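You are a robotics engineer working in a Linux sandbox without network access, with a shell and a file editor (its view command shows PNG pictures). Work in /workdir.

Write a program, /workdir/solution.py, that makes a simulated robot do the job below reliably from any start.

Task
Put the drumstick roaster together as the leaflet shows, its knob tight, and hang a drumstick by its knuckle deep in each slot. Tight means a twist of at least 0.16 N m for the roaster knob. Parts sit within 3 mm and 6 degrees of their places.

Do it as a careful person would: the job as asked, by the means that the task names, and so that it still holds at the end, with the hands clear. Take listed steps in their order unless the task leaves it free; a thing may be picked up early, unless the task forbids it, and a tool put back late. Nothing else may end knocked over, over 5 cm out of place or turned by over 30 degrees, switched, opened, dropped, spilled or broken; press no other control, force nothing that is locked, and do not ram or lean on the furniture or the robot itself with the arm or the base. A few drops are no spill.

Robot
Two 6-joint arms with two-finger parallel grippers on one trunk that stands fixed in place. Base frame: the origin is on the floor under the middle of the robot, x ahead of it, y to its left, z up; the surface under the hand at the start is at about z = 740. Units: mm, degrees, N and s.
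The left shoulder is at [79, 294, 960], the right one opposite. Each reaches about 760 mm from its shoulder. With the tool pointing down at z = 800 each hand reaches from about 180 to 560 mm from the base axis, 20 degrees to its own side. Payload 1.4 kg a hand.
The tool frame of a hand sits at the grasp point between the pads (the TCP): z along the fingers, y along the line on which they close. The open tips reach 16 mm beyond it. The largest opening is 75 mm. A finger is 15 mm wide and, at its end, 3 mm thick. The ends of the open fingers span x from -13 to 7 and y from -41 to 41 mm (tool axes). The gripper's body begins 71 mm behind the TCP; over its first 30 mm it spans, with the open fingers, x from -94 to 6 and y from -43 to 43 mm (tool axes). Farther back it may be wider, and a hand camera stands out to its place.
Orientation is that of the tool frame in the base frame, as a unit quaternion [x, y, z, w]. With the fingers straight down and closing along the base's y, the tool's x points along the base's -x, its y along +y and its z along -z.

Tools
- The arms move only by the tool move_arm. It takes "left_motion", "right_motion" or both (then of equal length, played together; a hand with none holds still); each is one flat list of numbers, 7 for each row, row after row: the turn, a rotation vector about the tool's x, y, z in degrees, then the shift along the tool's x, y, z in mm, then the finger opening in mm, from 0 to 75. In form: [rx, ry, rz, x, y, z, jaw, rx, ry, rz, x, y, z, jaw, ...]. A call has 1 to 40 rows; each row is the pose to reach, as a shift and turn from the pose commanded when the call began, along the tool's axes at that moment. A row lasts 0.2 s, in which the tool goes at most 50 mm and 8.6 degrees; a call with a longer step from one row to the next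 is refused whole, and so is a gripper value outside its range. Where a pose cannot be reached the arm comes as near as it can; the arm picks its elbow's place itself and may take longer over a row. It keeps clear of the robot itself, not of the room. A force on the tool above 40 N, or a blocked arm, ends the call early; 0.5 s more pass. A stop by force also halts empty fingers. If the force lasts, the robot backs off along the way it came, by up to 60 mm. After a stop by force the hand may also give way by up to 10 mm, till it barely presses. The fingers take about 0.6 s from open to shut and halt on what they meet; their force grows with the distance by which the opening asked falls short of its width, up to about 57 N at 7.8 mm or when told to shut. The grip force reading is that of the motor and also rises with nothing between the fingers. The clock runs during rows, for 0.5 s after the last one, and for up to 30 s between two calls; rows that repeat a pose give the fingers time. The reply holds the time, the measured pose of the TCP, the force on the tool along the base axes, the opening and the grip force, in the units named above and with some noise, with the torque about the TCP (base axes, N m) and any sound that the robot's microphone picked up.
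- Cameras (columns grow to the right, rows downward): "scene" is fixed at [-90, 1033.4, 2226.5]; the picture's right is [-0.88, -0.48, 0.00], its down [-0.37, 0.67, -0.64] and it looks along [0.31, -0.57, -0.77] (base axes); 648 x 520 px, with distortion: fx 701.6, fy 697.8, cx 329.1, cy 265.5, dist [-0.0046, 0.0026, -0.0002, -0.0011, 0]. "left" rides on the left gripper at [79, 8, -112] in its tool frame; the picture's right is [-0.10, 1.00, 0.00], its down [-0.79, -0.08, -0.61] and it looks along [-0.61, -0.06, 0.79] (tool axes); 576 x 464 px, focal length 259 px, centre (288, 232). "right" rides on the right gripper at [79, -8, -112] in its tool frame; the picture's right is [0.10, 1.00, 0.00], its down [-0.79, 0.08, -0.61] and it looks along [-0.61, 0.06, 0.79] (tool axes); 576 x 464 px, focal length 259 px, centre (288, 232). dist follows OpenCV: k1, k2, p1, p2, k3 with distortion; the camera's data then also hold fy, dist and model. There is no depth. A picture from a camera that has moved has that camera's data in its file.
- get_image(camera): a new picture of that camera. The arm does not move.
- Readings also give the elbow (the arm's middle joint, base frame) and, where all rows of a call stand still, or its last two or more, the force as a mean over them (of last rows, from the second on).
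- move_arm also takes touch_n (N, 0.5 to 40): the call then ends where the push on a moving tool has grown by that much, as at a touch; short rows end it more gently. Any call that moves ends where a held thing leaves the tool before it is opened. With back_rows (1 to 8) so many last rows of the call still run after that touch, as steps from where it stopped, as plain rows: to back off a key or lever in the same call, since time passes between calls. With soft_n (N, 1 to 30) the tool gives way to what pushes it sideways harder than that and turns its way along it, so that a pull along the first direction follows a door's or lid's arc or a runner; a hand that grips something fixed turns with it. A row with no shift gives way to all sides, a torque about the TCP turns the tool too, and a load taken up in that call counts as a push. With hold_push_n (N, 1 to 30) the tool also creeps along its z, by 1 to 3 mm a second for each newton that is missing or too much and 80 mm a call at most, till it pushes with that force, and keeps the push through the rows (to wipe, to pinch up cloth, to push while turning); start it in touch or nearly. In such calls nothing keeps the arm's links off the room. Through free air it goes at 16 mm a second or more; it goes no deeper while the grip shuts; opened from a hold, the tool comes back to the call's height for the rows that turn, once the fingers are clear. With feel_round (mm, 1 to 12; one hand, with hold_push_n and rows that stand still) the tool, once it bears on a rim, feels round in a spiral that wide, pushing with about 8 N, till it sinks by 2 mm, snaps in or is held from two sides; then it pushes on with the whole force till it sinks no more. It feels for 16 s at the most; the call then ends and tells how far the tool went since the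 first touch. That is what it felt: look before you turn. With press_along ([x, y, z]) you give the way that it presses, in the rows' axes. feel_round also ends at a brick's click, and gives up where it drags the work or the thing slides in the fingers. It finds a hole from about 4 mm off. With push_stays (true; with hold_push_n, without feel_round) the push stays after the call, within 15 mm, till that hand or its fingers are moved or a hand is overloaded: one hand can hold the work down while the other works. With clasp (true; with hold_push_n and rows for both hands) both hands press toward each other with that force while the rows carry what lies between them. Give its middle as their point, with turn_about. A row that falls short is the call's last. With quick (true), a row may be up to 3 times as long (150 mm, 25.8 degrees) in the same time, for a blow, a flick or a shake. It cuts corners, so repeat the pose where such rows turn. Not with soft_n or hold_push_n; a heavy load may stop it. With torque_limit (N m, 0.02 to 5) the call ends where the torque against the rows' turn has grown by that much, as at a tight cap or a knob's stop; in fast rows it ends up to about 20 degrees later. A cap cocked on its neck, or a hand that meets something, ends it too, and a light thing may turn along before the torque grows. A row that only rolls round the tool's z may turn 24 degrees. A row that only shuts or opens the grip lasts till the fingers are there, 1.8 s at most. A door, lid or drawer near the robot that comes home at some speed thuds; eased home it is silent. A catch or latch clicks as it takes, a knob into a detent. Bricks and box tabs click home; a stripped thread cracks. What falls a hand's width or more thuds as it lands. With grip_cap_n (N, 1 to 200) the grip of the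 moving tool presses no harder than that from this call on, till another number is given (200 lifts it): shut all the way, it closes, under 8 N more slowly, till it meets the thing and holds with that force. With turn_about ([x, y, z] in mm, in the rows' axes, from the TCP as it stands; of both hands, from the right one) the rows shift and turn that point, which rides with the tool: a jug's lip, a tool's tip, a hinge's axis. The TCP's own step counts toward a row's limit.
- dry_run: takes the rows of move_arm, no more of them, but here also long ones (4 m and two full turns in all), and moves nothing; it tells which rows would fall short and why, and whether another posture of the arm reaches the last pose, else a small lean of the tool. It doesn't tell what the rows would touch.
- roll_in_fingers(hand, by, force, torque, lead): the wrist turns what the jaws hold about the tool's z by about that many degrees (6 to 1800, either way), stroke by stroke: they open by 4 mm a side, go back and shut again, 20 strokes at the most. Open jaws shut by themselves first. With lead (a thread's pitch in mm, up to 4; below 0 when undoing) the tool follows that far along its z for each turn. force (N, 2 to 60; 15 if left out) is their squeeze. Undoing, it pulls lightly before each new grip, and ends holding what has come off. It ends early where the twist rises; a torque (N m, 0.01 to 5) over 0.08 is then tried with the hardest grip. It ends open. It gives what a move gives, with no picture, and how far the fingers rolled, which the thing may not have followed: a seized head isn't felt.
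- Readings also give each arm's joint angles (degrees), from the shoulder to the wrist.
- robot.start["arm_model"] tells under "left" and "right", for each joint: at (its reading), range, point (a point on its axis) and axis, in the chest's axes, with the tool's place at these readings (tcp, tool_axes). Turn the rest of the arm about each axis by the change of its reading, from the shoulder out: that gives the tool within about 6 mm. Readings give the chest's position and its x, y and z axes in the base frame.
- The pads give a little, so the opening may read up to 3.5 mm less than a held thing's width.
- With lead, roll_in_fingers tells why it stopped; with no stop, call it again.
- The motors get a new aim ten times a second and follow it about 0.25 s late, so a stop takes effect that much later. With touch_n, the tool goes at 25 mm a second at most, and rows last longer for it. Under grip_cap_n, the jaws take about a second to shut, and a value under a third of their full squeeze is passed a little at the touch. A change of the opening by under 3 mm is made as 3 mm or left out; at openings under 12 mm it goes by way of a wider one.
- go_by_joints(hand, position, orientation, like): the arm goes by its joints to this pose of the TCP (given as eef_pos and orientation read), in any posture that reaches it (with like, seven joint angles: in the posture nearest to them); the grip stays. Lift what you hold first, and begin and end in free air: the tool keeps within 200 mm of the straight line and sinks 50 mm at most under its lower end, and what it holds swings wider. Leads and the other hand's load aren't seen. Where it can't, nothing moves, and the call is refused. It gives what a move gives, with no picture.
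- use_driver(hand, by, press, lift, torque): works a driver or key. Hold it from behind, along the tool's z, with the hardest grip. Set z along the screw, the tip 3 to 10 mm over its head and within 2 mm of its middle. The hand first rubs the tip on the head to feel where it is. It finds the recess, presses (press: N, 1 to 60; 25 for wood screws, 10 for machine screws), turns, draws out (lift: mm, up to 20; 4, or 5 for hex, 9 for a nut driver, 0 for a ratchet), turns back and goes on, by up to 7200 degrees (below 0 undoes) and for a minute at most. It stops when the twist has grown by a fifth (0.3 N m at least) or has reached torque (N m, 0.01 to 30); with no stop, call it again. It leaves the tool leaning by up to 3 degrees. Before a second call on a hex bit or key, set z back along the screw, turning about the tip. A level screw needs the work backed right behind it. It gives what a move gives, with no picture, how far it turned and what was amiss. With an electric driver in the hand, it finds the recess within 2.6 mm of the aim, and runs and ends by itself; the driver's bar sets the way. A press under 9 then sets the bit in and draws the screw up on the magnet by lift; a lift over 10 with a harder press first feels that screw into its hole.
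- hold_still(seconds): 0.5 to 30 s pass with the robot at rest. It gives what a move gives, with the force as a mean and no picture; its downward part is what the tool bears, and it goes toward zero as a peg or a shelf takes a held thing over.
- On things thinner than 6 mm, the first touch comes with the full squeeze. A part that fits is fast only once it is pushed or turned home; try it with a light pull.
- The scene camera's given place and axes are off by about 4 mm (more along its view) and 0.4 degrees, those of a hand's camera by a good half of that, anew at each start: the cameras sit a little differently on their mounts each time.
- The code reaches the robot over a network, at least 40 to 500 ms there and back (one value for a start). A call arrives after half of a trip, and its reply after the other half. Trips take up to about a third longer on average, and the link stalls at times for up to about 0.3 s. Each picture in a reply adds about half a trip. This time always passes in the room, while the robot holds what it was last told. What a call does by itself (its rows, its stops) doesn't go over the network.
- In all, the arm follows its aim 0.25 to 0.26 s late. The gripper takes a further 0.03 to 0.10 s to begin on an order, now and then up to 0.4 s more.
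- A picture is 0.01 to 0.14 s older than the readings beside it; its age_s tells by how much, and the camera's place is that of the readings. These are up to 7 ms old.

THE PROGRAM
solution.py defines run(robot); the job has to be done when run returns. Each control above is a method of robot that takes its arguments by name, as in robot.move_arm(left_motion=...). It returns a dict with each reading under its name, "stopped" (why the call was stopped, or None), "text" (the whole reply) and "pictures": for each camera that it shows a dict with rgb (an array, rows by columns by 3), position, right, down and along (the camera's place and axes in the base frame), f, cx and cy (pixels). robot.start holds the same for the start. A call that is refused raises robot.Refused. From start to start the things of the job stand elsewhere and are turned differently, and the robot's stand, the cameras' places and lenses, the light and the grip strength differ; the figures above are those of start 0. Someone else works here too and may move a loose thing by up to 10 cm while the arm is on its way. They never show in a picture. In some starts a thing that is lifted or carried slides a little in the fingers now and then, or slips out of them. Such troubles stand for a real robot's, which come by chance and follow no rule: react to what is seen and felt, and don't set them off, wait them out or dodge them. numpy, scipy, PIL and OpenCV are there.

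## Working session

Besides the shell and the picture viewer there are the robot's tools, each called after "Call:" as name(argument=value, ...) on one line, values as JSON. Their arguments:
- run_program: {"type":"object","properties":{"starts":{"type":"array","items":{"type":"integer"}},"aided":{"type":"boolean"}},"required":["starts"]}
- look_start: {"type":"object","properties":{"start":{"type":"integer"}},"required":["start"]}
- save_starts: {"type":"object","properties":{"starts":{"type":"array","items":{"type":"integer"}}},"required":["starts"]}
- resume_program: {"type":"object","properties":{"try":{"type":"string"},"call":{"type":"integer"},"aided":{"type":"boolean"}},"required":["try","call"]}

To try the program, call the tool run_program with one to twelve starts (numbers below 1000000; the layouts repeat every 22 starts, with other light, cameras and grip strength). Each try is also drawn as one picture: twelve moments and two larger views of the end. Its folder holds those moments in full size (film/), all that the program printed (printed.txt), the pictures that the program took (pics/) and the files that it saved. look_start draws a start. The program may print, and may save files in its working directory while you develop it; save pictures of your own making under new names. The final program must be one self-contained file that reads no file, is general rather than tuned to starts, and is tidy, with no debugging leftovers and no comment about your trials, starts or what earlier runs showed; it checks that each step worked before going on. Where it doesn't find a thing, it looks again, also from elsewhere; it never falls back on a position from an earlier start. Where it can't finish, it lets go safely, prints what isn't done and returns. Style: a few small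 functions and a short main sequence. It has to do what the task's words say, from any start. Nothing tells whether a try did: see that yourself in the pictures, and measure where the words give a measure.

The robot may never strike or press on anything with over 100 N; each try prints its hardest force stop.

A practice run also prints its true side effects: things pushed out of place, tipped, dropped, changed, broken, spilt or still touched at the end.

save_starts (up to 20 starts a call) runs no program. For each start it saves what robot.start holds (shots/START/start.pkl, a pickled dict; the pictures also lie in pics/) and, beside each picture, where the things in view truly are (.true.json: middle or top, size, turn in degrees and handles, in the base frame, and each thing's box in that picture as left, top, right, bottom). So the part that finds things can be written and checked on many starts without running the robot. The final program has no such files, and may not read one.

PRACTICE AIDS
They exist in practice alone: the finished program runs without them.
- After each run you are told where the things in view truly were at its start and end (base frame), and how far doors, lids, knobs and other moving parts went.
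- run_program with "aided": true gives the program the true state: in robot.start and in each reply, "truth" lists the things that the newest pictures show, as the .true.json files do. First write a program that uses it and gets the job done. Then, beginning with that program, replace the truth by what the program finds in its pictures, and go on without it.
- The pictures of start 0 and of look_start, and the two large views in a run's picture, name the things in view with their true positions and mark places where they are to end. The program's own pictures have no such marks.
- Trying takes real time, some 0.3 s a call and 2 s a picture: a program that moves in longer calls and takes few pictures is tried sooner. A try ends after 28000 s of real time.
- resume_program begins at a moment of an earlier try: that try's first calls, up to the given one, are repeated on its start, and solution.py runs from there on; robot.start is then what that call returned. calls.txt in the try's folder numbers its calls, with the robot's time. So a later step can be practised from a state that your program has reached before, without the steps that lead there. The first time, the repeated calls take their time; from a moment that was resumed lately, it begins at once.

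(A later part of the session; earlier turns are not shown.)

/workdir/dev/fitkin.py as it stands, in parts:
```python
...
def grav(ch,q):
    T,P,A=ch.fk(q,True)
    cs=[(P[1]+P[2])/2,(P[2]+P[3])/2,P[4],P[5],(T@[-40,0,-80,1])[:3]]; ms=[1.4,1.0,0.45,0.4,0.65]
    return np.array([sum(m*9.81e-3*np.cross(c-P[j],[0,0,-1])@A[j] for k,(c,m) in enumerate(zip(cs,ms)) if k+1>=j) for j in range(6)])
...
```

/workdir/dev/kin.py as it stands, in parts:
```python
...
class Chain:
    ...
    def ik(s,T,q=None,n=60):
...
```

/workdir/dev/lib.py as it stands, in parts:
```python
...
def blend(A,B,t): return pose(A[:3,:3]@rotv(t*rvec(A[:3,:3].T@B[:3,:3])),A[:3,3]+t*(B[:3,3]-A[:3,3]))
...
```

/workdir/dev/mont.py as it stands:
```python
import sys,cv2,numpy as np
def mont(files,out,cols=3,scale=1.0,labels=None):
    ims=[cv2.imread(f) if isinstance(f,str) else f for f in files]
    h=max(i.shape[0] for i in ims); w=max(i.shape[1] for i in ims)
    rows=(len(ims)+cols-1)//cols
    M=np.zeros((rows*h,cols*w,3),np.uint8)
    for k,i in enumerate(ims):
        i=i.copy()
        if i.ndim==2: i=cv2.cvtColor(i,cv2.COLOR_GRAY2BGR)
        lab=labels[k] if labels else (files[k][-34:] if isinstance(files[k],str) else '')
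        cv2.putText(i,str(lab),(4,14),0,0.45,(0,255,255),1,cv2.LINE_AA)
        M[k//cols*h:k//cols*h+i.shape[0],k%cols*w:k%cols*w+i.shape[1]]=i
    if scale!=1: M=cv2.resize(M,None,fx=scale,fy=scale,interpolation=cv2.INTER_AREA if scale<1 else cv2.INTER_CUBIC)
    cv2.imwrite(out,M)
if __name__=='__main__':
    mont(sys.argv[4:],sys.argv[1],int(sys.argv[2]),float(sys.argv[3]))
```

```bash
cd /workdir && python3 - <<'E'
import sys; sys.path.insert(0,'dev')
from fitkin import *
from lib import blend
for d in ['runs/006_start0','runs/006_start7']:
  L=pickle.load(open(d+'/log.pkl','rb'))
  for side in('right','left'):
    Ls=[l for l in L if l['cam']==side]; ch=CH[side]; lag=[];dr=[];tau=[]
    for a,b in zip(Ls,Ls[1:]):
        qc=ch.ik(b['cmd'],b['q'])[0]; qm=ch.ik(b['T'],b['q'])[0]; qp=ch.ik(blend(a['cmd'],b['cmd'],0.9),b['q'])[0]
        lag.append(qc-qm); dr.append(qc-qp); tau.append(grav(ch,qm))
    lag,dr,tau=map(np.array,(lag,dr,tau))
    for j in range(6):
        k=np.abs(dr[:,j])>0.7; s=np.sign(dr[k,j]); A=np.c_[np.ones(k.sum()),s,tau[k,j]]; x=np.linalg.lstsq(A,lag[k,j],rcond=None)[0]
        print(d[-1],side,j+1,'n',k.sum(),'const,dir,tau',x.round(3),'rms',(A@x-lag[k,j]).std().round(3),'tau range',tau[:,j].min().round(1),tau[:,j].max().round(1))
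E
```

```text
0 right 1 n 24 const,dir,tau [-0.06  0.17  0.  ] rms 0.132 tau range 0.0 0.0
0 right 2 n 22 const,dir,tau [ 0.21  0.46 -0.01] rms 0.217 tau range 3.5 10.4
0 right 3 n 23 const,dir,tau [-1.22  0.44  0.19] rms 0.347 tau range 5.0 6.4
0 right 4 n 20 const,dir,tau [ 0.25  0.27 -0.24] rms 0.343 tau range 0.1 1.4
0 right 5 n 15 const,dir,tau [-0.09  0.23 -0.66] rms 0.11 tau range -0.2 0.2
0 right 6 n 22 const,dir,tau [-0.04  0.28 -9.  ] rms 0.143 tau range -0.0 0.0
0 left 1 n 24 const,dir,tau [0.11 0.23 0.  ] rms 0.163 tau range 0.0 0.0
0 left 2 n 20 const,dir,tau [-0.44  0.52  0.05] rms 0.273 tau range 2.6 12.1
0 left 3 n 23 const,dir,tau [ 0.59  0.45 -0.11] rms 0.419 tau range 5.0 6.3
0 left 4 n 24 const,dir,tau [-0.05  0.39  0.06] rms 0.28 tau range 0.1 1.4
0 left 5 n 19 const,dir,tau [0.05 0.34 0.24] rms 0.197 tau range -0.2 0.3
0 left 6 n 23 const,dir,tau [0.04 0.32 0.72] rms 0.218 tau range -0.0 0.0
7 right 1 n 24 const,dir,tau [-0.05  0.15  0.  ] rms 0.126 tau range 0.0 0.0
7 right 2 n 22 const,dir,tau [-0.22  0.54  0.05] rms 0.278 tau range 3.5 10.3
7 right 3 n 22 const,dir,tau [-1.44  0.57  0.21] rms 0.361 tau range 5.0 6.4
7 right 4 n 20 const,dir,tau [0.05 0.58 0.18] rms 0.321 tau range 0.1 1.4
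7 right 5 n 16 const,dir,tau [-0.13  0.39  0.05] rms 0.206 tau range -0.2 0.2
7 right 6 n 22 const,dir,tau [-0.06  0.26 -3.  ] rms 0.193 tau range -0.0 0.0
7 left 1 n 25 const,dir,tau [0.01 0.24 0.  ] rms 0.116 tau range 0.0 0.0
7 left 2 n 19 const,dir,tau [-0.22  0.39  0.04] rms 0.147 tau range 2.6 12.1
7 left 3 n 21 const,dir,tau [ 1.16  0.5  -0.23] rms 0.264 tau range 5.0 6.3
7 left 4 n 23 const,dir,tau [-0.17  0.38  0.18] rms 0.249 tau range 0.1 1.4
7 left 5 n 16 const,dir,tau [ 0.06  0.31 -0.53] rms 0.114 tau range -0.2 0.2
7 left 6 n 22 const,dir,tau [-0.05  0.26  4.48] rms 0.15 tau range -0.0 0.0
```

```bash
mkdir -p /workdir/src && cd /workdir && cat > src/a_base.py <<'E'
"""Put the drumstick roaster together and hang a drumstick in each of its slots.

The arms first calibrate themselves on their own pictures. Parts are then found
by fitting their shapes to the edges in the pictures of the hand cameras.
Units: mm, degrees, N. A pose is a 4 x 4 matrix in the base frame.
"""
import itertools

import cv2
import numpy as np
from scipy.linalg import block_diag
from scipy.ndimage import maximum_filter
from scipy.sparse import coo_matrix
from scipy.sparse.csgraph import connected_components
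from scipy.spatial import ConvexHull
from scipy.spatial.transform import Rotation

TABLE = 740.0
UP = np.array([0.0, 0.0, 1.0])
RAD = np.pi / 180
norm = np.linalg.norm


class Trouble(Exception):
    """A step did not work."""


# ---------------------------------------------------------------- geometry

def turn(vector):
    return cv2.Rodrigues(np.asarray(vector, float) * RAD)[0]


def turn_vector(matrix):
    return Rotation.from_matrix(matrix[:3, :3]).as_rotvec() / RAD


def pose(place=(0, 0, 0), axes=np.eye(3)):
    matrix = np.eye(4)
    matrix[:3, :3], matrix[:3, 3] = axes, place
    return matrix


def inverse(matrix):
    return pose(-matrix[:3, 3] @ matrix[:3, :3], matrix[:3, :3].T)


def apply(matrix, points):
    return np.asarray(points, float) @ matrix[:3, :3].T + matrix[:3, 3]


def moved(matrix, shift=(0, 0, 0), rotation=(0, 0, 0)):
    """The pose shifted, and turned about its own origin, along the base axes."""
    return pose(matrix[:3, 3] + shift, turn(rotation) @ matrix[:3, :3])


def difference(first, second):
    """The shift and turn that `moved` needs to bring the first pose to the second."""
    return np.r_[second[:3, 3] - first[:3, 3], turn_vector(second[:3, :3] @ first[:3, :3].T)]


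def unit(vectors):
    return vectors / np.maximum(norm(vectors, axis=-1, keepdims=True), 1e-9)


def heading(vector):
    return np.arctan2(vector[1], vector[0]) / RAD


def level(angle):
    """The level unit vector with this heading."""
    angle = np.asarray(angle) * RAD
    return np.stack([np.cos(angle), np.sin(angle), 0 * angle], -1)


def wrap(angle, period=360):
    return (angle + period / 2) % period - period / 2


def tilt(matrix):
    return np.arccos(np.clip(matrix[2, 2], -1, 1)) / RAD


def aim(pitch, yaw, roll=0):
    """Tool axes: fingers down, raised by `pitch` toward the heading `yaw`, rolled about them."""
    return turn(UP * yaw) @ turn([0, 180 - pitch, 0]) @ turn(UP * roll)


def cross_matrix(vectors):
    return np.cross(np.eye(3), vectors[..., None, :])


E
cat > src/b_shapes.py <<'E'
# ---------------------------------------------------------------- shapes

class Outline:
    """A closed polygon with a table of signed distances."""
    CELL = 0.25

    def __init__(self, corners):
        self.corners = np.array(corners, float)
        self.low = self.corners.min(0) - 12
        self.last = ((self.corners.max(0) + 12 - self.low) / self.CELL).astype(int)
        mask = np.zeros(self.last[::-1] + 1, np.uint8)
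        cv2.fillPoly(mask, [np.int32((self.corners - self.low) / self.CELL * 16)], 1, shift=4)
        outside, inside = (cv2.distanceTransform(m, cv2.DIST_L2, 0) for m in (1 - mask, mask))
        self.table = (outside - np.maximum(inside - 1, 0)) * self.CELL
        self.sides = np.roll(self.corners, -1, 0) - self.corners
        self.sharp = (unit(self.sides) * unit(np.roll(self.sides, 1, 0))).sum(1) < 0.85

    def distance(self, flat):
        cells = (flat - self.low) / self.CELL
        near = np.clip(cells, 0, self.last)
        index = (near + 0.5).astype(int)
        value, beyond = self.table[index[:, 1], index[:, 0]], norm(cells - near, axis=1) * self.CELL
        return np.where(beyond > 0, np.hypot(value, beyond), value)


def line_samples(start, end, spacing):
    count = max(1, round(norm(end - start) / spacing))
    points = start + np.outer((np.arange(count) + 0.5) / count, end - start)
    return np.hstack([points, np.tile(unit(end - start), (count, 1))])


class Turned(Outline):
    """A solid of revolution about z; its outline is given as (radius, z)."""

    def solid_distance(self, points):
        return self.distance(np.c_[np.hypot(points[:, 0], points[:, 1]), points[:, 2]])

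    def edges(self, eye, spacing):
        """Rows of point and direction: the rims, and the outline as seen from the eye."""
        for radius, z in self.corners[self.sharp & (self.corners[:, 0] > 0)]:
            angles = np.linspace(0, 360, max(10, int(6.3 * radius / spacing)), endpoint=False)
            yield np.hstack([radius * level(angles) + z * UP, level(angles + 90)])
        for start, side in zip(self.corners, self.sides):
            if abs(side[1]) < 1.5 or min(start[0], start[0] + side[0]) <= 0:
                continue
            cosine = (start[0] + (eye[2] - start[1]) * side[0] / side[1]) / max(norm(eye[:2]), 1e-6)
            for sign in (-1, 1) if abs(cosine) < 1 else ():
                out = level(heading(eye) + sign * np.arccos(cosine) / RAD)
                yield line_samples(*(r * out + z * UP for r, z in (start, start + side)), spacing)


class Prism(Outline):
    """An outline in x and y, drawn out between two heights."""

    def __init__(self, corners, bottom, top):
        super().__init__(corners)
        self.bottom, self.top = bottom, top

    def solid_distance(self, points):
        flat = self.distance(points[:, :2])
        high = np.maximum(self.bottom - points[:, 2], points[:, 2] - self.top)
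        return np.where((flat > 0) & (high > 0), np.hypot(flat, high), np.maximum(flat, high))

    def edges(self, eye, spacing):
        for start, side, sharp in zip(self.corners, self.sides, self.sharp):
            for z in (self.bottom, self.top):
                yield line_samples(np.r_[start, z], np.r_[start + side, z], spacing)
            if sharp and self.top - self.bottom > 6:
                yield line_samples(np.r_[start, self.bottom], np.r_[start, self.top], spacing)


class Frame(Prism):
    """A square block with a square hole."""

    def __init__(self, outer, inner, bottom, top):
        super().__init__(square(outer), bottom, top)
        self.hole = Prism(square(inner), bottom, top)

    def distance(self, flat):
        return np.maximum(super().distance(flat), -self.hole.distance(flat))

    def edges(self, eye, spacing):
        yield from super().edges(eye, spacing)
        yield from self.hole.edges(eye, spacing)


class Hull:
    """The convex hull of some corners; `lines` pairs the corners that edges join."""

    def __init__(self, corners, lines=()):
        self.corners, self.lines = np.array(corners, float), lines
        self.planes = np.unique(ConvexHull(self.corners).equations.round(4), axis=0)

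    def solid_distance(self, points):
        return (points @ self.planes[:, :3].T + self.planes[:, 3]).max(1)

    def edges(self, eye, spacing):
        for first, second in self.lines:
            yield line_samples(self.corners[first], self.corners[second], spacing)


def square(size, depth=None, x=0):
    return np.array([(-1, -1), (1, -1), (1, 1), (-1, 1)]) * (size / 2, (depth or size) / 2) + (x, 0)


def block(low, high):
    return Hull(list(itertools.product(*zip(low, high))))


class Shape:
    """The solids of one thing, within a cylinder of this radius between two heights."""

    def __init__(self, name, radius, height, *solids, bottom=0):
        self.name, self.radius, self.height, self.solids = name, radius, height, solids
        self.middle = UP * (height + bottom) / 2
        self.reach = np.hypot(radius, (height - bottom) / 2)

    def distance(self, points):
        return np.min([solid.solid_distance(points) for solid in self.solids], axis=0)


class Body:
    """A shape at a pose."""

    def __init__(self, shape, where):
        self.shape, self.pose = shape, where

    @property
    def place(self):
        return self.pose[:3, 3]

    @property
    def middle(self):
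        return apply(self.pose, self.shape.middle)

    def distance(self, points):
        return self.shape.distance((points - self.place) @ self.pose[:3, :3])

    def edges(self, eye, spacing):
        local = apply(inverse(self.pose), eye)
        rows = np.vstack([e for solid in self.shape.solids for e in solid.edges(local, spacing)])
        return apply(self.pose, rows[:, :3]), rows[:, 3:] @ self.pose[:3, :3].T


def in_sight(points, eye, bodies):
    """Which points the eye sees past the bodies."""
    length = norm(eye - points, axis=1)
    rays, seen = unit(eye - points), np.ones(len(points), bool)
    for body in bodies:
        along = ((body.middle - points) * rays).sum(1)
        aside = norm(points + rays * np.clip(along, 0, length)[:, None] - body.middle, axis=1)
        live = np.flatnonzero(seen & (aside < body.shape.reach))
        gone = np.maximum(along[live] - body.shape.reach, 0.8)
        while len(live):
            gap = body.distance(points[live] + rays[live] * gone[:, None])
            seen[live[gap < -0.3]] = False
            gone = gone + np.maximum(gap, np.minimum(0.6 + 0.05 * gone, 2))
            more = (gap >= -0.3) & (gone < np.minimum(along[live] + body.shape.reach, length[live]))
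            live, gone = live[more], gone[more]
    return seen


E
cat > src/c_parts.py <<'E'
# ---------------------------------------------------------------- the things of the job

def wheel_outline():
    half_tooth = [(60, 7.5), (79, 7.5), (86.2, 11.5), (84.2, 22.5)]
    tooth = [(x, -y) for x, y in half_tooth[::-1]] + half_tooth + [87 * level(22.5)[:2]]
    return np.vstack([np.array(tooth) @ turn(UP * 45 * k)[:2, :2].T for k in range(8)])


PAN = Shape("roaster pan", 130, 36,
            Turned([(-9, 0), (103, 0), (105, 20), (101, 20), (99, 5), (-9, 5)]),
            Prism(square(25, 40, 115.5), 15, 20), Prism(square(25, 40, -115.5), 15, 20),
            Frame(25, 20, 5, 36))
POST = Shape("roaster post", 17, 181, Prism(square(16), 0, 166),
             Turned([(-9, 30), (17, 30), (17, 35), (-9, 35)]),
             Turned([(-9, 165), (4, 165), (4, 181), (-9, 181)]))
CUP = Shape("smoke cup", 28, 32,
            Turned([(12, 0), (28, 0), (28, 32), (26, 32), (26, 18), (14, 18), (14, 26), (12, 26)]))
LID = Shape("smoke cup lid", 29, 21,
            Turned([(12, 0), (25, 0), (25, 6), (29, 6), (29, 9), (17, 9), (17, 21), (12, 21)]))
TUBE = Shape("spacer tube", 15.5, 70, Turned([(12, 0), (15.5, 0), (15.5, 70), (12, 70)]))
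WHEEL = Shape("slotted wheel", 87, 18, Prism(wheel_outline(), 0, 5), Frame(34, 17, 5, 18))
KNOB = Shape("roaster knob", 19, 26,
             Turned([(-9, 0), (10, 0), (10, 8), (18, 8), (18.5, 20), (15, 23.5), (8, 25.5), (-9, 26)]))
DRUMSTICK = Shape("drumstick", 22.5, 122, Turned(
    [(-9, 0), (6, 0.6), (13, 4), (18, 10), (21, 18), (22, 28), (21, 40), (18, 54), (14, 68), (10, 82),
     (7, 94), (6.5, 103), (9.5, 105), (11.5, 109), (12, 113), (10.5, 118), (7, 121), (-9, 122)]))
HOLDER = Shape("post holder", 64, 38, Prism(square(90), 0, 8), Frame(40, 18, 8, 38))
REST = Shape("wheel rest", 57, 12, Prism(square(80), 0, 12))


def finger(side, opening):
    corners = np.array([(3, 0, 16), (-3, 0, 16), (3, 3, 16), (-3, 3, 16),
                        (7, 0, -71), (-80, 0, -71), (7, 25, -71), (-80, 25, -71)], float)
    return Hull((corners + (0, opening / 2, 0)) * (1, side, 1), [(0, 4), (1, 5), (2, 6)])


def gripper(opening):
    return Shape("gripper", 130, 16, finger(1, opening), finger(-1, opening),
                 block((-94, -70, -101), (8, 70, -62)), block((-80, -45, -200), (0, 45, -101)), bottom=-200)


E
cat > src/d_kin.py <<'E'
# ---------------------------------------------------------------- kinematics

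JOINTS = [0, 1, 3, 4, 5, 6]
LINK_MASSES = np.array([1.4, 1.0, 0.45, 0.4, 0.65])
# What makes an arm differ from its readings, as (mean, spread): the joints' zeros, their
# give per N m, their play under gravity, and the shift and turn of the camera on its mount.
ARM_ERRORS = np.array([(0, 1.5), (0, 0.5), (0, 0.5), (0, 2.5), (0, 2), (0, 3),
                       (0, 0.001), (0.05, 0.02), (0.05, 0.03), (0.45, 0.3), (0.7, 0.4), (0.5, 0.1),
                       (0, 0.001), (0, 0.02), (0, 0.02), (0.1, 0.05), (0.1, 0.1), (0.25, 0.15),
                       (0, 1.5), (0, 1.5), (0, 1.5), (0, 0.2), (0, 0.2), (0, 0.2)])
SWING_PLAY = 0.13


def picture_pose(picture):
    axes = np.c_[picture["right"], picture["down"], picture["along"]]
    return pose(picture["position"], Rotation.from_matrix(axes).as_matrix())


def read_pose(reply, side):
    return pose(reply[side + "_eef_pos"], Rotation.from_quat(reply[side + "_orientation"]).as_matrix())


class Chain:
    """An arm's joints: where its readings put the tool, and where the tool truly is."""

    def __init__(self, start, side):
        model = start["arm_model"][side]
        chest = pose(start["chest position"], np.array(start["chest axes"]).T)
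        self.zero, self.limits = np.array(model["at"])[JOINTS], np.array(model["range"])[JOINTS]
        self.points = apply(chest, np.array(model["point"])[JOINTS])
        self.axes = unit(np.array(model["axis"])[JOINTS]) @ chest[:3, :3].T
        self.tool = chest @ pose(model["tcp"], Rotation.from_matrix(np.array(model["tool_axes"]).T).as_matrix())
        self.mount = inverse(read_pose(start, side)) @ picture_pose(start["pictures"][side])
        self.errors = ARM_ERRORS[:, 0].copy()

    def forward(self, angles):
        """The tool's pose, and a point and the direction of each joint's axis."""
        axes, shift, points, directions = np.eye(3), np.zeros(3), [], []
        for point, axis, angle in zip(self.points, self.axes, angles - self.zero):
            points.append(axes @ point + shift)
            directions.append(axes @ axis)
            axes = axes @ turn(axis * angle)
            shift = points[-1] - axes @ point
        return pose(shift, axes) @ self.tool, np.array(points), np.array(directions)

    def solve(self, target, angles):
        """The joint angles that come nearest to the pose, and by how much they miss it."""
        weights, last = np.repeat([1, 3.5], 3), np.inf
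        for _ in range(40):
            tool, points, axes = self.forward(angles)
            gap = difference(tool, target) * weights
            if norm(gap) < 0.01 or abs(last - norm(gap)) < 0.001 * last:
                break
            slope = np.hstack([np.cross(axes, tool[:3, 3] - points) * RAD, axes]) * weights
            step = np.linalg.solve(slope @ slope.T + 0.003 * np.eye(6), slope @ gap)
            angles, last = np.clip(angles + step / max(1, abs(step).max() / 25), *self.limits.T), norm(gap)
        return angles, norm(gap)

    def error_terms(self, angles, load):
        """What each joint's zero, give and play get multiplied by, with `load` kg in the hand."""
        tool, points, axes = self.forward(angles)
        centres = [points[1:3].mean(0), points[2:4].mean(0), points[4], points[5], apply(tool, (-40, 0, -80))]
        centres, masses = np.array(centres + [tool[:3, 3]]), np.r_[LINK_MASSES, load]
        carried = np.triu(np.ones((6, 6)), -1) * masses
        moments = carried @ centres - carried.sum(1)[:, None] * points
        torques = (np.cross(moments, -UP) * axes).sum(1) * 9.81e-3
        return np.array([np.ones(6), torques, np.tanh(torques / 0.05)])

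    def bend(self, angles, load):
        """By how much the true joint angles exceed the read ones."""
        return (self.errors[:18].reshape(3, 6) * self.error_terms(angles, load)).sum(0)

    def camera(self, tool):
        return tool @ self.mount @ pose(self.errors[18:21], turn(self.errors[21:]))


E
cat > src/e_view.py <<'E'
# ---------------------------------------------------------------- pictures

class View:
    """A hand camera's picture and the pose that it was taken from."""

    def __init__(self, picture, chain, angles, swing, opening, load=0):
        self.rgb, self.focal = picture["rgb"], picture["f"]
        self.centre = np.array([picture["cx"], picture["cy"]]) - 0.5
        self.chain, self.angles, self.load, self.gripper = chain, angles, load, gripper(opening)
        self.slack = np.r_[-SWING_PLAY * swing, np.zeros(5)]
        self.logs = cv2.GaussianBlur(np.log(self.rgb.astype(np.float32) + 14), (0, 0), 0.6)
        self.from_readings()

    def from_readings(self):
        self.true_angles = self.angles + self.chain.bend(self.angles, self.load) + self.slack
        self.pose = self.chain.camera(self.chain.forward(self.true_angles)[0])

    @property
    def eye(self):
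        return self.pose[:3, 3]

    @property
    def hand(self):
        return Body(self.gripper, self.pose @ inverse(self.chain.camera(np.eye(4))))

    def project(self, points):
        local = (points - self.eye) @ self.pose[:3, :3]
        return local[..., :2] / np.maximum(local[..., 2:], 1e-3) * self.focal + self.centre

    def rays(self, pixels):
        return unit(np.c_[(pixels - self.centre) / self.focal, np.ones(len(pixels))]) @ self.pose[:3, :3].T

    def slopes(self, points):
        """How the points' pixels change as the points move."""
        local = (points - self.eye) @ self.pose[:3, :3]
        flat = np.concatenate([np.tile(np.eye(2), (len(local), 1, 1)), -local[:, :2, None] / local[:, 2:, None]], 2)
        return flat @ self.pose[:3, :3].T * (self.focal / local[:, 2, None, None])

    def inside(self, pixels, margin=3):
        return ((pixels > margin) & (pixels < np.array(self.rgb.shape[1::-1]) - 1 - margin)).all(-1)

    def free_mask(self):
        """The pixels that the hand doesn't cover."""
        mask, hand = np.ones(self.rgb.shape[:2], np.uint8), self.hand
        for solid in hand.shape.solids:
            corners = apply(hand.pose, np.maximum(solid.corners, (-999, -999, -140)))
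            cv2.fillConvexPoly(mask, cv2.convexHull(np.int32(np.clip(self.project(corners), -4000, 4000))), 0)
        return cv2.erode(mask, np.ones((9, 9)))


def lookup(image, pixels):
    """The image's values at pixels of any layout."""
    flat = np.float32(pixels).reshape(-1, 2)
    padded = np.resize(flat, (-(-len(flat) // 1024), 1024, 2))
    values = cv2.remap(image, padded, None, cv2.INTER_LINEAR, borderMode=cv2.BORDER_REPLICATE)
    return values.reshape(-1, *image.shape[2:])[:len(flat)].reshape(pixels.shape[:-1] + image.shape[2:])


def twist_slopes(slopes, arms):
    """Slopes by a point's shift, widened to slopes by a shift and turn about a centre `arms` away."""
    return np.concatenate([slopes, -slopes @ cross_matrix(arms) * RAD], -1)


# ---------------------------------------------------------------- self-calibration

def find_features(view):
    sift = cv2.SIFT_create(contrastThreshold=0.012, enable_precise_upscale=True)
    keys, words = sift.detectAndCompute(cv2.cvtColor(view.rgb, cv2.COLOR_RGB2GRAY), view.free_mask())
    pixels = np.array([key.pt for key in keys]).reshape(-1, 2)
    words = np.zeros((0, 128), np.float32) if words is None else words
    return pixels, np.sqrt(words / words.sum(1, keepdims=True)), np.array([key.size for key in keys])


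def match_features(views, features, tolerance):
    """Index pairs of features that look alike and whose rays pass within the tolerance (radians)."""
    firsts = np.cumsum([0] + [len(f[0]) for f in features])
    for i, j in itertools.combinations(range(len(views)), 2):
        if norm(views[i].eye - views[j].eye) < 15 or min(len(features[k][0]) for k in (i, j)) < 10:
            continue
        rays, others = (views[k].rays(features[k][0]) for k in (i, j))
        apart = abs(unit(np.cross(rays, views[j].eye - views[i].eye)) @ others.T)
        alike = features[i][1] @ features[j][1].T * (apart < max(tolerance, 0.03))
        rows, best = np.arange(len(rays)), alike.argmax(1)
        second, first = np.partition(alike, -2, axis=1)[:, -2:].T
        good = (alike.argmax(0)[best] == rows) & (1 - first < 0.55 * (1 - second)) & (first > 0.9)
        rows = rows[good & (apart[rows, best] < tolerance)]
        if tolerance > 0.03 and len(rows) > 10:
            flat = [(features[k][0][r] - views[k].centre) / views[k].focal for k, r in ((i, rows), (j, best[rows]))]
            agree = cv2.findEssentialMat(*flat, np.eye(3), cv2.RANSAC, 0.999, 1 / views[i].focal)[1]
            rows = rows[:0] if agree is None else rows[agree.ravel() > 0]
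        if len(rows) > 10:
            yield np.c_[firsts[i] + rows, firsts[j] + best[rows]]


def find_landmarks(views, features, tolerance):
    """Points seen in several views: their places, and view, point, pixel and spread of each sighting."""
    pairs = np.vstack([np.zeros((0, 2), int), *match_features(views, features, tolerance)])
    view = np.repeat(np.arange(len(views)), [len(f[0]) for f in features])
    pixels, sizes = (np.concatenate([f[k] for f in features]) for k in (0, 2))
    point = connected_components(coo_matrix((np.ones(len(pairs)), pairs.T), (len(view),) * 2), False)[1]
    eyes = np.array([v.eye for v in views])[view]
    rays = np.vstack([v.rays(f[0]) for v, f in zip(views, features)])
    across = np.eye(3) - rays[:, :, None] * rays[:, None]
    places = np.linalg.solve(sum_by(point, across) + 1e-9 * np.eye(3), sum_by(point, across @ eyes[:, :, None]))[..., 0]
    depth = ((places[point] - eyes) * rays).sum(1)
    astray = (depth < 150) | (norm(unit(places[point] - eyes) - rays, axis=1) > 2 * tolerance)
    good = (np.bincount(point) >= 3) & (np.bincount(point, astray) == 0)
    keep = good[point]
    return places[good], view[keep], np.cumsum(good)[point[keep]] - 1, pixels[keep], 0.2 + 0.04 * sizes[keep]


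def sum_by(index, values, count=None):
    sums = np.zeros((count or index.max() + 1,) + values.shape[1:])
    np.add.at(sums, index, values)
    return sums


def camera_slopes(view):
    """How the camera shifts and turns with each of the arm's errors."""
    _, points, axes = view.chain.forward(view.true_angles)
    by_joint = np.hstack([np.cross(axes, view.eye - points) * RAD, axes]).T
    terms = view.chain.error_terms(view.angles, view.load)
    return np.hstack([by_joint * term for term in terms] + [block_diag(*[view.pose[:3, :3]] * 2)])


def adjust(views, chains, landmarks, blur):
    """Bundle adjustment of the arms' errors, a small own error of each view, and the landmarks."""
    places, view, point, pixels, spread = landmarks
    count, size = len(views), len(ARM_ERRORS)
    spreads = np.r_[np.tile(ARM_ERRORS[:, 1], len(chains)), np.tile(np.repeat([0.5, 0.08], 3), count)]
    own = np.zeros((count, 6))
    for step in range(10):
        gaps, slopes = np.zeros((len(view), 2, 1)), np.zeros((len(view), 2, 6))
        mixing = np.hstack([np.zeros((6 * count, size * len(chains))), np.eye(6 * count)])
        for k, v in enumerate(views):
            v.from_readings()
            v.pose, seen, first = moved(v.pose, own[k, :3], own[k, 3:]), places[point[view == k]], size * chains.index(v.chain)
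            gaps[view == k, :, 0] = v.project(seen) - pixels[view == k]
            slopes[view == k] = -twist_slopes(v.slopes(seen), seen - v.eye)
            mixing[6 * k:6 * k + 6, first:first + size] = camera_slopes(v)
        scale = 2 * spread + blur * 0.5 ** step
        weighted = slopes.transpose(0, 2, 1) / (spread ** 2 * (1 + (gaps ** 2).sum((1, 2)) / scale ** 2))[:, None, None]
        blocks, pulls = weighted @ slopes, weighted @ gaps
        loose = np.linalg.inv(sum_by(point, blocks[:, :3, :3]) + 1e-7 * np.eye(3))
        links = sum_by(point * count + view, -blocks[:, :, :3], len(places) * count).reshape(len(places), -1, 3)
        point_pulls = sum_by(point, -pulls[:, :3])
        stiff = block_diag(*sum_by(view, blocks, count)) - np.tensordot(links @ loose, links, ([0, 2], [0, 2]))
        pull = sum_by(view, pulls, count).ravel() - (links @ loose @ point_pulls).sum(0).ravel()
        state = np.concatenate([chain.errors - ARM_ERRORS[:, 0] for chain in chains] + [own.ravel()])
        change = -np.linalg.solve(mixing.T @ stiff @ mixing + np.diag(spreads ** -2.0), mixing.T @ pull + state / spreads ** 2)
        places -= (loose @ (point_pulls + (mixing @ change @ links)[..., None]))[..., 0]
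        own += change[size * len(chains):].reshape(-1, 6)
        for k, chain in enumerate(chains):
            chain.errors += change[size * k:size * k + size]
    return own, gaps


def calibrate(views):
    """Work out the arms' errors from overlapping pictures; gives the number of landmarks used."""
    features, chains = [find_features(view) for view in views], list(dict.fromkeys(v.chain for v in views))
    for tolerance in (0.15, 0.02, 0.006):
        landmarks = find_landmarks(views, features, tolerance)
        if len(landmarks[0]) < 30:
            break
        own, gaps = adjust(views, chains, landmarks, 100 * tolerance)
    return landmarks, own, gaps


E
cat > dev/old.py <<'E'
import sys,pickle,glob,json,time
exec(''.join(open(f).read() for f in sorted(glob.glob('/workdir/src/*.py')) if f[-20:].split('/')[-1][0] in 'abcdef'))
sys.path.insert(0,'/workdir/dev')
from mont import mont
np.set_printoptions(precision=2,suppress=True,linewidth=170)
def load(d,s,src='tcp'):
    L=pickle.load(open(d+'/log.pkl','rb')); st=pickle.load(open(f'/workdir/shots/{s}/start.pkl','rb')); ch={k:Chain(st,k) for k in('left','right')}; V=[]
    for k,c in ch.items():
        M=[inv_@picture_pose(l['pic']) for l in L if l['cam']==k for inv_ in [inverse(l['T'])]]
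        if M: c.mount=pose(np.mean([m[:3,3] for m in M],0),Rotation.from_matrix([m[:3,:3] for m in M]).mean().as_matrix())
    for i,l in enumerate(L):
        if l['cam']=='scene': continue
        c=ch[l['cam']]; q=c.solve(l['T'],l['q'])[0]; qc=c.solve(l['cmd'],q)[0]; sw=np.tanh((qc[0]-q[0])/0.1)
        if src=='cam': q=c.solve(picture_pose(l['pic'])@inverse(c.mount),q)[0]
        if src=='q': q=l['q']
        v=View(l['pic'],c,q,sw,l['r'][l['cam']+'_grip_width']); v.i=i; v.tag=l['tag']; V.append(v)
    return V,ch
def truth(s):
    T={}
    for k in (s%22,s%22+22):
      for f in glob.glob(f'/workdir/shots/{k}/pics/*.true.json'):
        for t in json.load(open(f))['things']: T[(t['name'],tuple(t['centre']))]=t
    return list(T.values())
E
cat > dev/t3.py <<'E'
from old import *
for d,s in [('runs/006_start0',0),('runs/006_start7',7),('runs/007_start0',0)]:
  for src in ('tcp','cam','q'):
    V,ch=load(d,s,src); V=V[::2] if '006' in d else V; t=time.time()
    lm,own,gaps=calibrate(V); print(d,src,len(lm[0]),len(lm[1]),np.median(norm(gaps,axis=1)).round(3),'own',own.std(0),round(time.time()-t))
    if src!='q':
      for k,c in ch.items(): print('   ',k,c.errors[:6],c.errors[7:11],c.errors[16:18],c.errors[18:])
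E
python3 dev/t3.py
```

```text
runs/006_start0 tcp 614 2823 0.275 own [0.25 0.33 0.24 0.06 0.06 0.1 ] 41
    left [-0.8   0.18 -0.39  1.13  0.33  0.86] [0.04 0.05 0.27 0.46] [0.06 0.26] [ 0.22  1.07  0.91 -0.01 -0.08 -0.07]
    right [ 0.88 -0.   -0.22 -1.59 -0.61 -3.56] [0.04 0.05 0.37 0.59] [0.04 0.26] [ 0.73  1.23 -0.64 -0.12  0.13  0.04]
runs/006_start0 cam 613 2826 0.273 own [0.25 0.29 0.25 0.05 0.05 0.08] 41
    left [-0.83  0.29 -0.35  1.04  0.37  0.89] [0.04 0.05 0.25 0.56] [0.04 0.29] [ 0.47  0.87  0.04  0.04 -0.07 -0.08]
    right [ 0.93  0.09 -0.36 -1.49 -0.57 -3.51] [0.04 0.05 0.37 0.71] [0.03 0.28] [ 1.01  0.29 -0.92 -0.09  0.17  0.06]
runs/006_start0 q 612 2815 0.275 own [0.24 0.35 0.27 0.05 0.07 0.1 ] 41
runs/006_start7 tcp 464 2037 0.307 own [0.32 0.31 0.3  0.07 0.06 0.06] 27
    left [ 2.51  0.25 -0.06 -1.75  1.16  1.25] [0.03 0.03 0.31 0.58] [0.04 0.22] [-1.85  0.14  0.4  -0.05 -0.22 -0.09]
    right [-1.9   0.12  0.14  3.21  1.11 -3.22] [0.03 0.06 0.4  1.21] [0.04 0.23] [ 0.63 -2.86 -1.86 -0.17 -0.08 -0.1 ]
runs/006_start7 cam 463 2043 0.314 own [0.3  0.39 0.25 0.05 0.05 0.06] 26
    left [ 2.49  0.26 -0.03 -1.79  1.17  1.2 ] [0.03 0.03 0.31 0.55] [0.04 0.2 ] [-1.82  0.4   0.69 -0.08 -0.23 -0.09]
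    right [-2.01 -0.01  0.23  3.17  1.14 -3.26] [0.04 0.06 0.39 1.12] [0.04 0.27] [ 0.7  -3.4  -1.61 -0.16 -0.04 -0.08]
runs/006_start7 q 456 2017 0.31 own [0.3  0.32 0.33 0.06 0.07 0.07] 27
runs/007_start0 tcp 930 4066 0.283 own [0.29 0.43 0.33 0.05 0.05 0.09] 71
    left [-0.79  0.29  0.17  0.18  0.45  0.55] [0.04 0.04 0.37 0.7 ] [0.1  0.12] [ 1.12  0.39  0.56 -0.06 -0.09 -0.13]
    right [ 0.92  0.03  0.05 -1.66 -0.79 -3.56] [0.04 0.   0.27 0.27] [0.1  0.26] [ 0.98  0.96 -1.14 -0.08  0.05 -0.03]
runs/007_start0 cam 937 4113 0.287 own [0.32 0.38 0.26 0.04 0.04 0.08] 72
    left [-0.77  0.21  0.19  0.22  0.51  0.48] [0.04 0.04 0.4  0.7 ] [0.1  0.13] [ 1.29  0.27  0.46 -0.02 -0.11 -0.15]
    right [ 0.98  0.2  -0.19 -1.66 -0.73 -3.51] [0.04 0.04 0.27 0.39] [0.11 0.26] [ 1.3   0.27 -1.11 -0.09  0.12  0.01]
runs/007_start0 q 938 4106 0.286 own [0.31 0.46 0.33 0.05 0.05 0.1 ] 69
```

```bash
cd /workdir; ls -la . src dev runs viz | head -120; wc -l src/* dev/*.py
```

```text
.:
total 40
drwxr-xr-x  9 agent agent 4096 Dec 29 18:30 .
drwxr-xr-x 22 root  root  4096 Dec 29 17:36 ..
drwxr-xr-x  3 agent agent 4096 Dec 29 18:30 dev
drwxr-xr-x  2 agent agent 4096 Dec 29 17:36 pics
drwxr-xr-x  9 agent agent 4096 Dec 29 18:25 runs
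drwxr-xr-x 42 agent agent 4096 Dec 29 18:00 shots
-rw-r--r--  1 agent agent 1926 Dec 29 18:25 solution.py
drwxr-xr-x  2 agent agent 4096 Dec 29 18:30 src
drwxr-xr-x  3 agent agent 4096 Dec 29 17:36 start0
drwxr-xr-x  2 agent agent 4096 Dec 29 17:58 viz

dev:
total 64
drwxr-xr-x 3 agent agent 4096 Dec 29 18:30 .
drwxr-xr-x 9 agent agent 4096 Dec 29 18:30 ..
drwxr-xr-x 2 agent agent 4096 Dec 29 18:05 __pycache__
-rw-r--r-- 1 agent agent 4529 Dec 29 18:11 ba.py
-rw-r--r-- 1 agent agent 3798 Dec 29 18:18 ba2.py
-rw-r--r-- 1 agent agent 2932 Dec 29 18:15 fitkin.py
-rw-r--r-- 1 agent agent 1598 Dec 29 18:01 kin.py
-rw-r--r-- 1 agent agent 2379 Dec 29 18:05 lib.py
-rw-r--r-- 1 agent agent  846 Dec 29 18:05 ml.py
-rw-r--r-- 1 agent agent  867 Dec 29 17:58 mont.py
-rw-r--r-- 1 agent agent 1324 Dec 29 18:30 old.py
-rw-r--r-- 1 agent agent  713 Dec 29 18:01 t1.py
-rw-r--r-- 1 agent agent  552 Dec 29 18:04 t2.py
-rw-r--r-- 1 agent agent  459 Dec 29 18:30 t3.py
-rw-r--r-- 1 agent agent 1056 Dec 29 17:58 tab.py

runs:
total 36
drwxr-xr-x 9 agent agent 4096 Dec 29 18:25 .
drwxr-xr-x 9 agent agent 4096 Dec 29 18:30 ..
drwxr-xr-x 3 agent agent 4096 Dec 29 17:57 002_start1
drwxr-xr-x 4 agent agent 4096 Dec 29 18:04 004_start0
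drwxr-xr-x 4 agent agent 4096 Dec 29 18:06 005_start0
drwxr-xr-x 4 agent agent 4096 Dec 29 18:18 006_start0
drwxr-xr-x 4 agent agent 4096 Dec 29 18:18 006_start7
drwxr-xr-x 4 agent agent 4096 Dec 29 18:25 007_start0
drwxr-xr-x 4 agent agent 4096 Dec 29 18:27 008_start0

src:
total 40
drwxr-xr-x 2 agent agent 4096 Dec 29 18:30 .
drwxr-xr-x 9 agent agent 4096 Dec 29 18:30 ..
-rw-r--r-- 1 agent agent 2544 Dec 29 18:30 a_base.py
-rw-r--r-- 1 agent agent 6671 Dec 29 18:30 b_shapes.py
-rw-r--r-- 1 agent agent 2272 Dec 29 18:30 c_parts.py
-rw-r--r-- 1 agent agent 4018 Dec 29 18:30 d_kin.py
-rw-r--r-- 1 agent agent 9143 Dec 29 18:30 e_view.py

viz:
total 5036
drwxr-xr-x 2 agent agent    4096 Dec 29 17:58 .
drwxr-xr-x 9 agent agent    4096 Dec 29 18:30 ..
-rw-r--r-- 1 agent agent 1648343 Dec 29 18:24 m1.png
-rw-r--r-- 1 agent agent 3494675 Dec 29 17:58 m2.png
   92 src/a_base.py
  162 src/b_shapes.py
   41 src/c_parts.py
   76 src/d_kin.py
  168 src/e_view.py
   80 dev/ba.py
   50 dev/ba2.py
   43 dev/fitkin.py
   33 dev/kin.py
   42 dev/lib.py
   14 dev/ml.py
   16 dev/mont.py
   23 dev/old.py
   17 dev/t1.py
   10 dev/t2.py
    7 dev/t3.py
   13 dev/tab.py
  887 total
```

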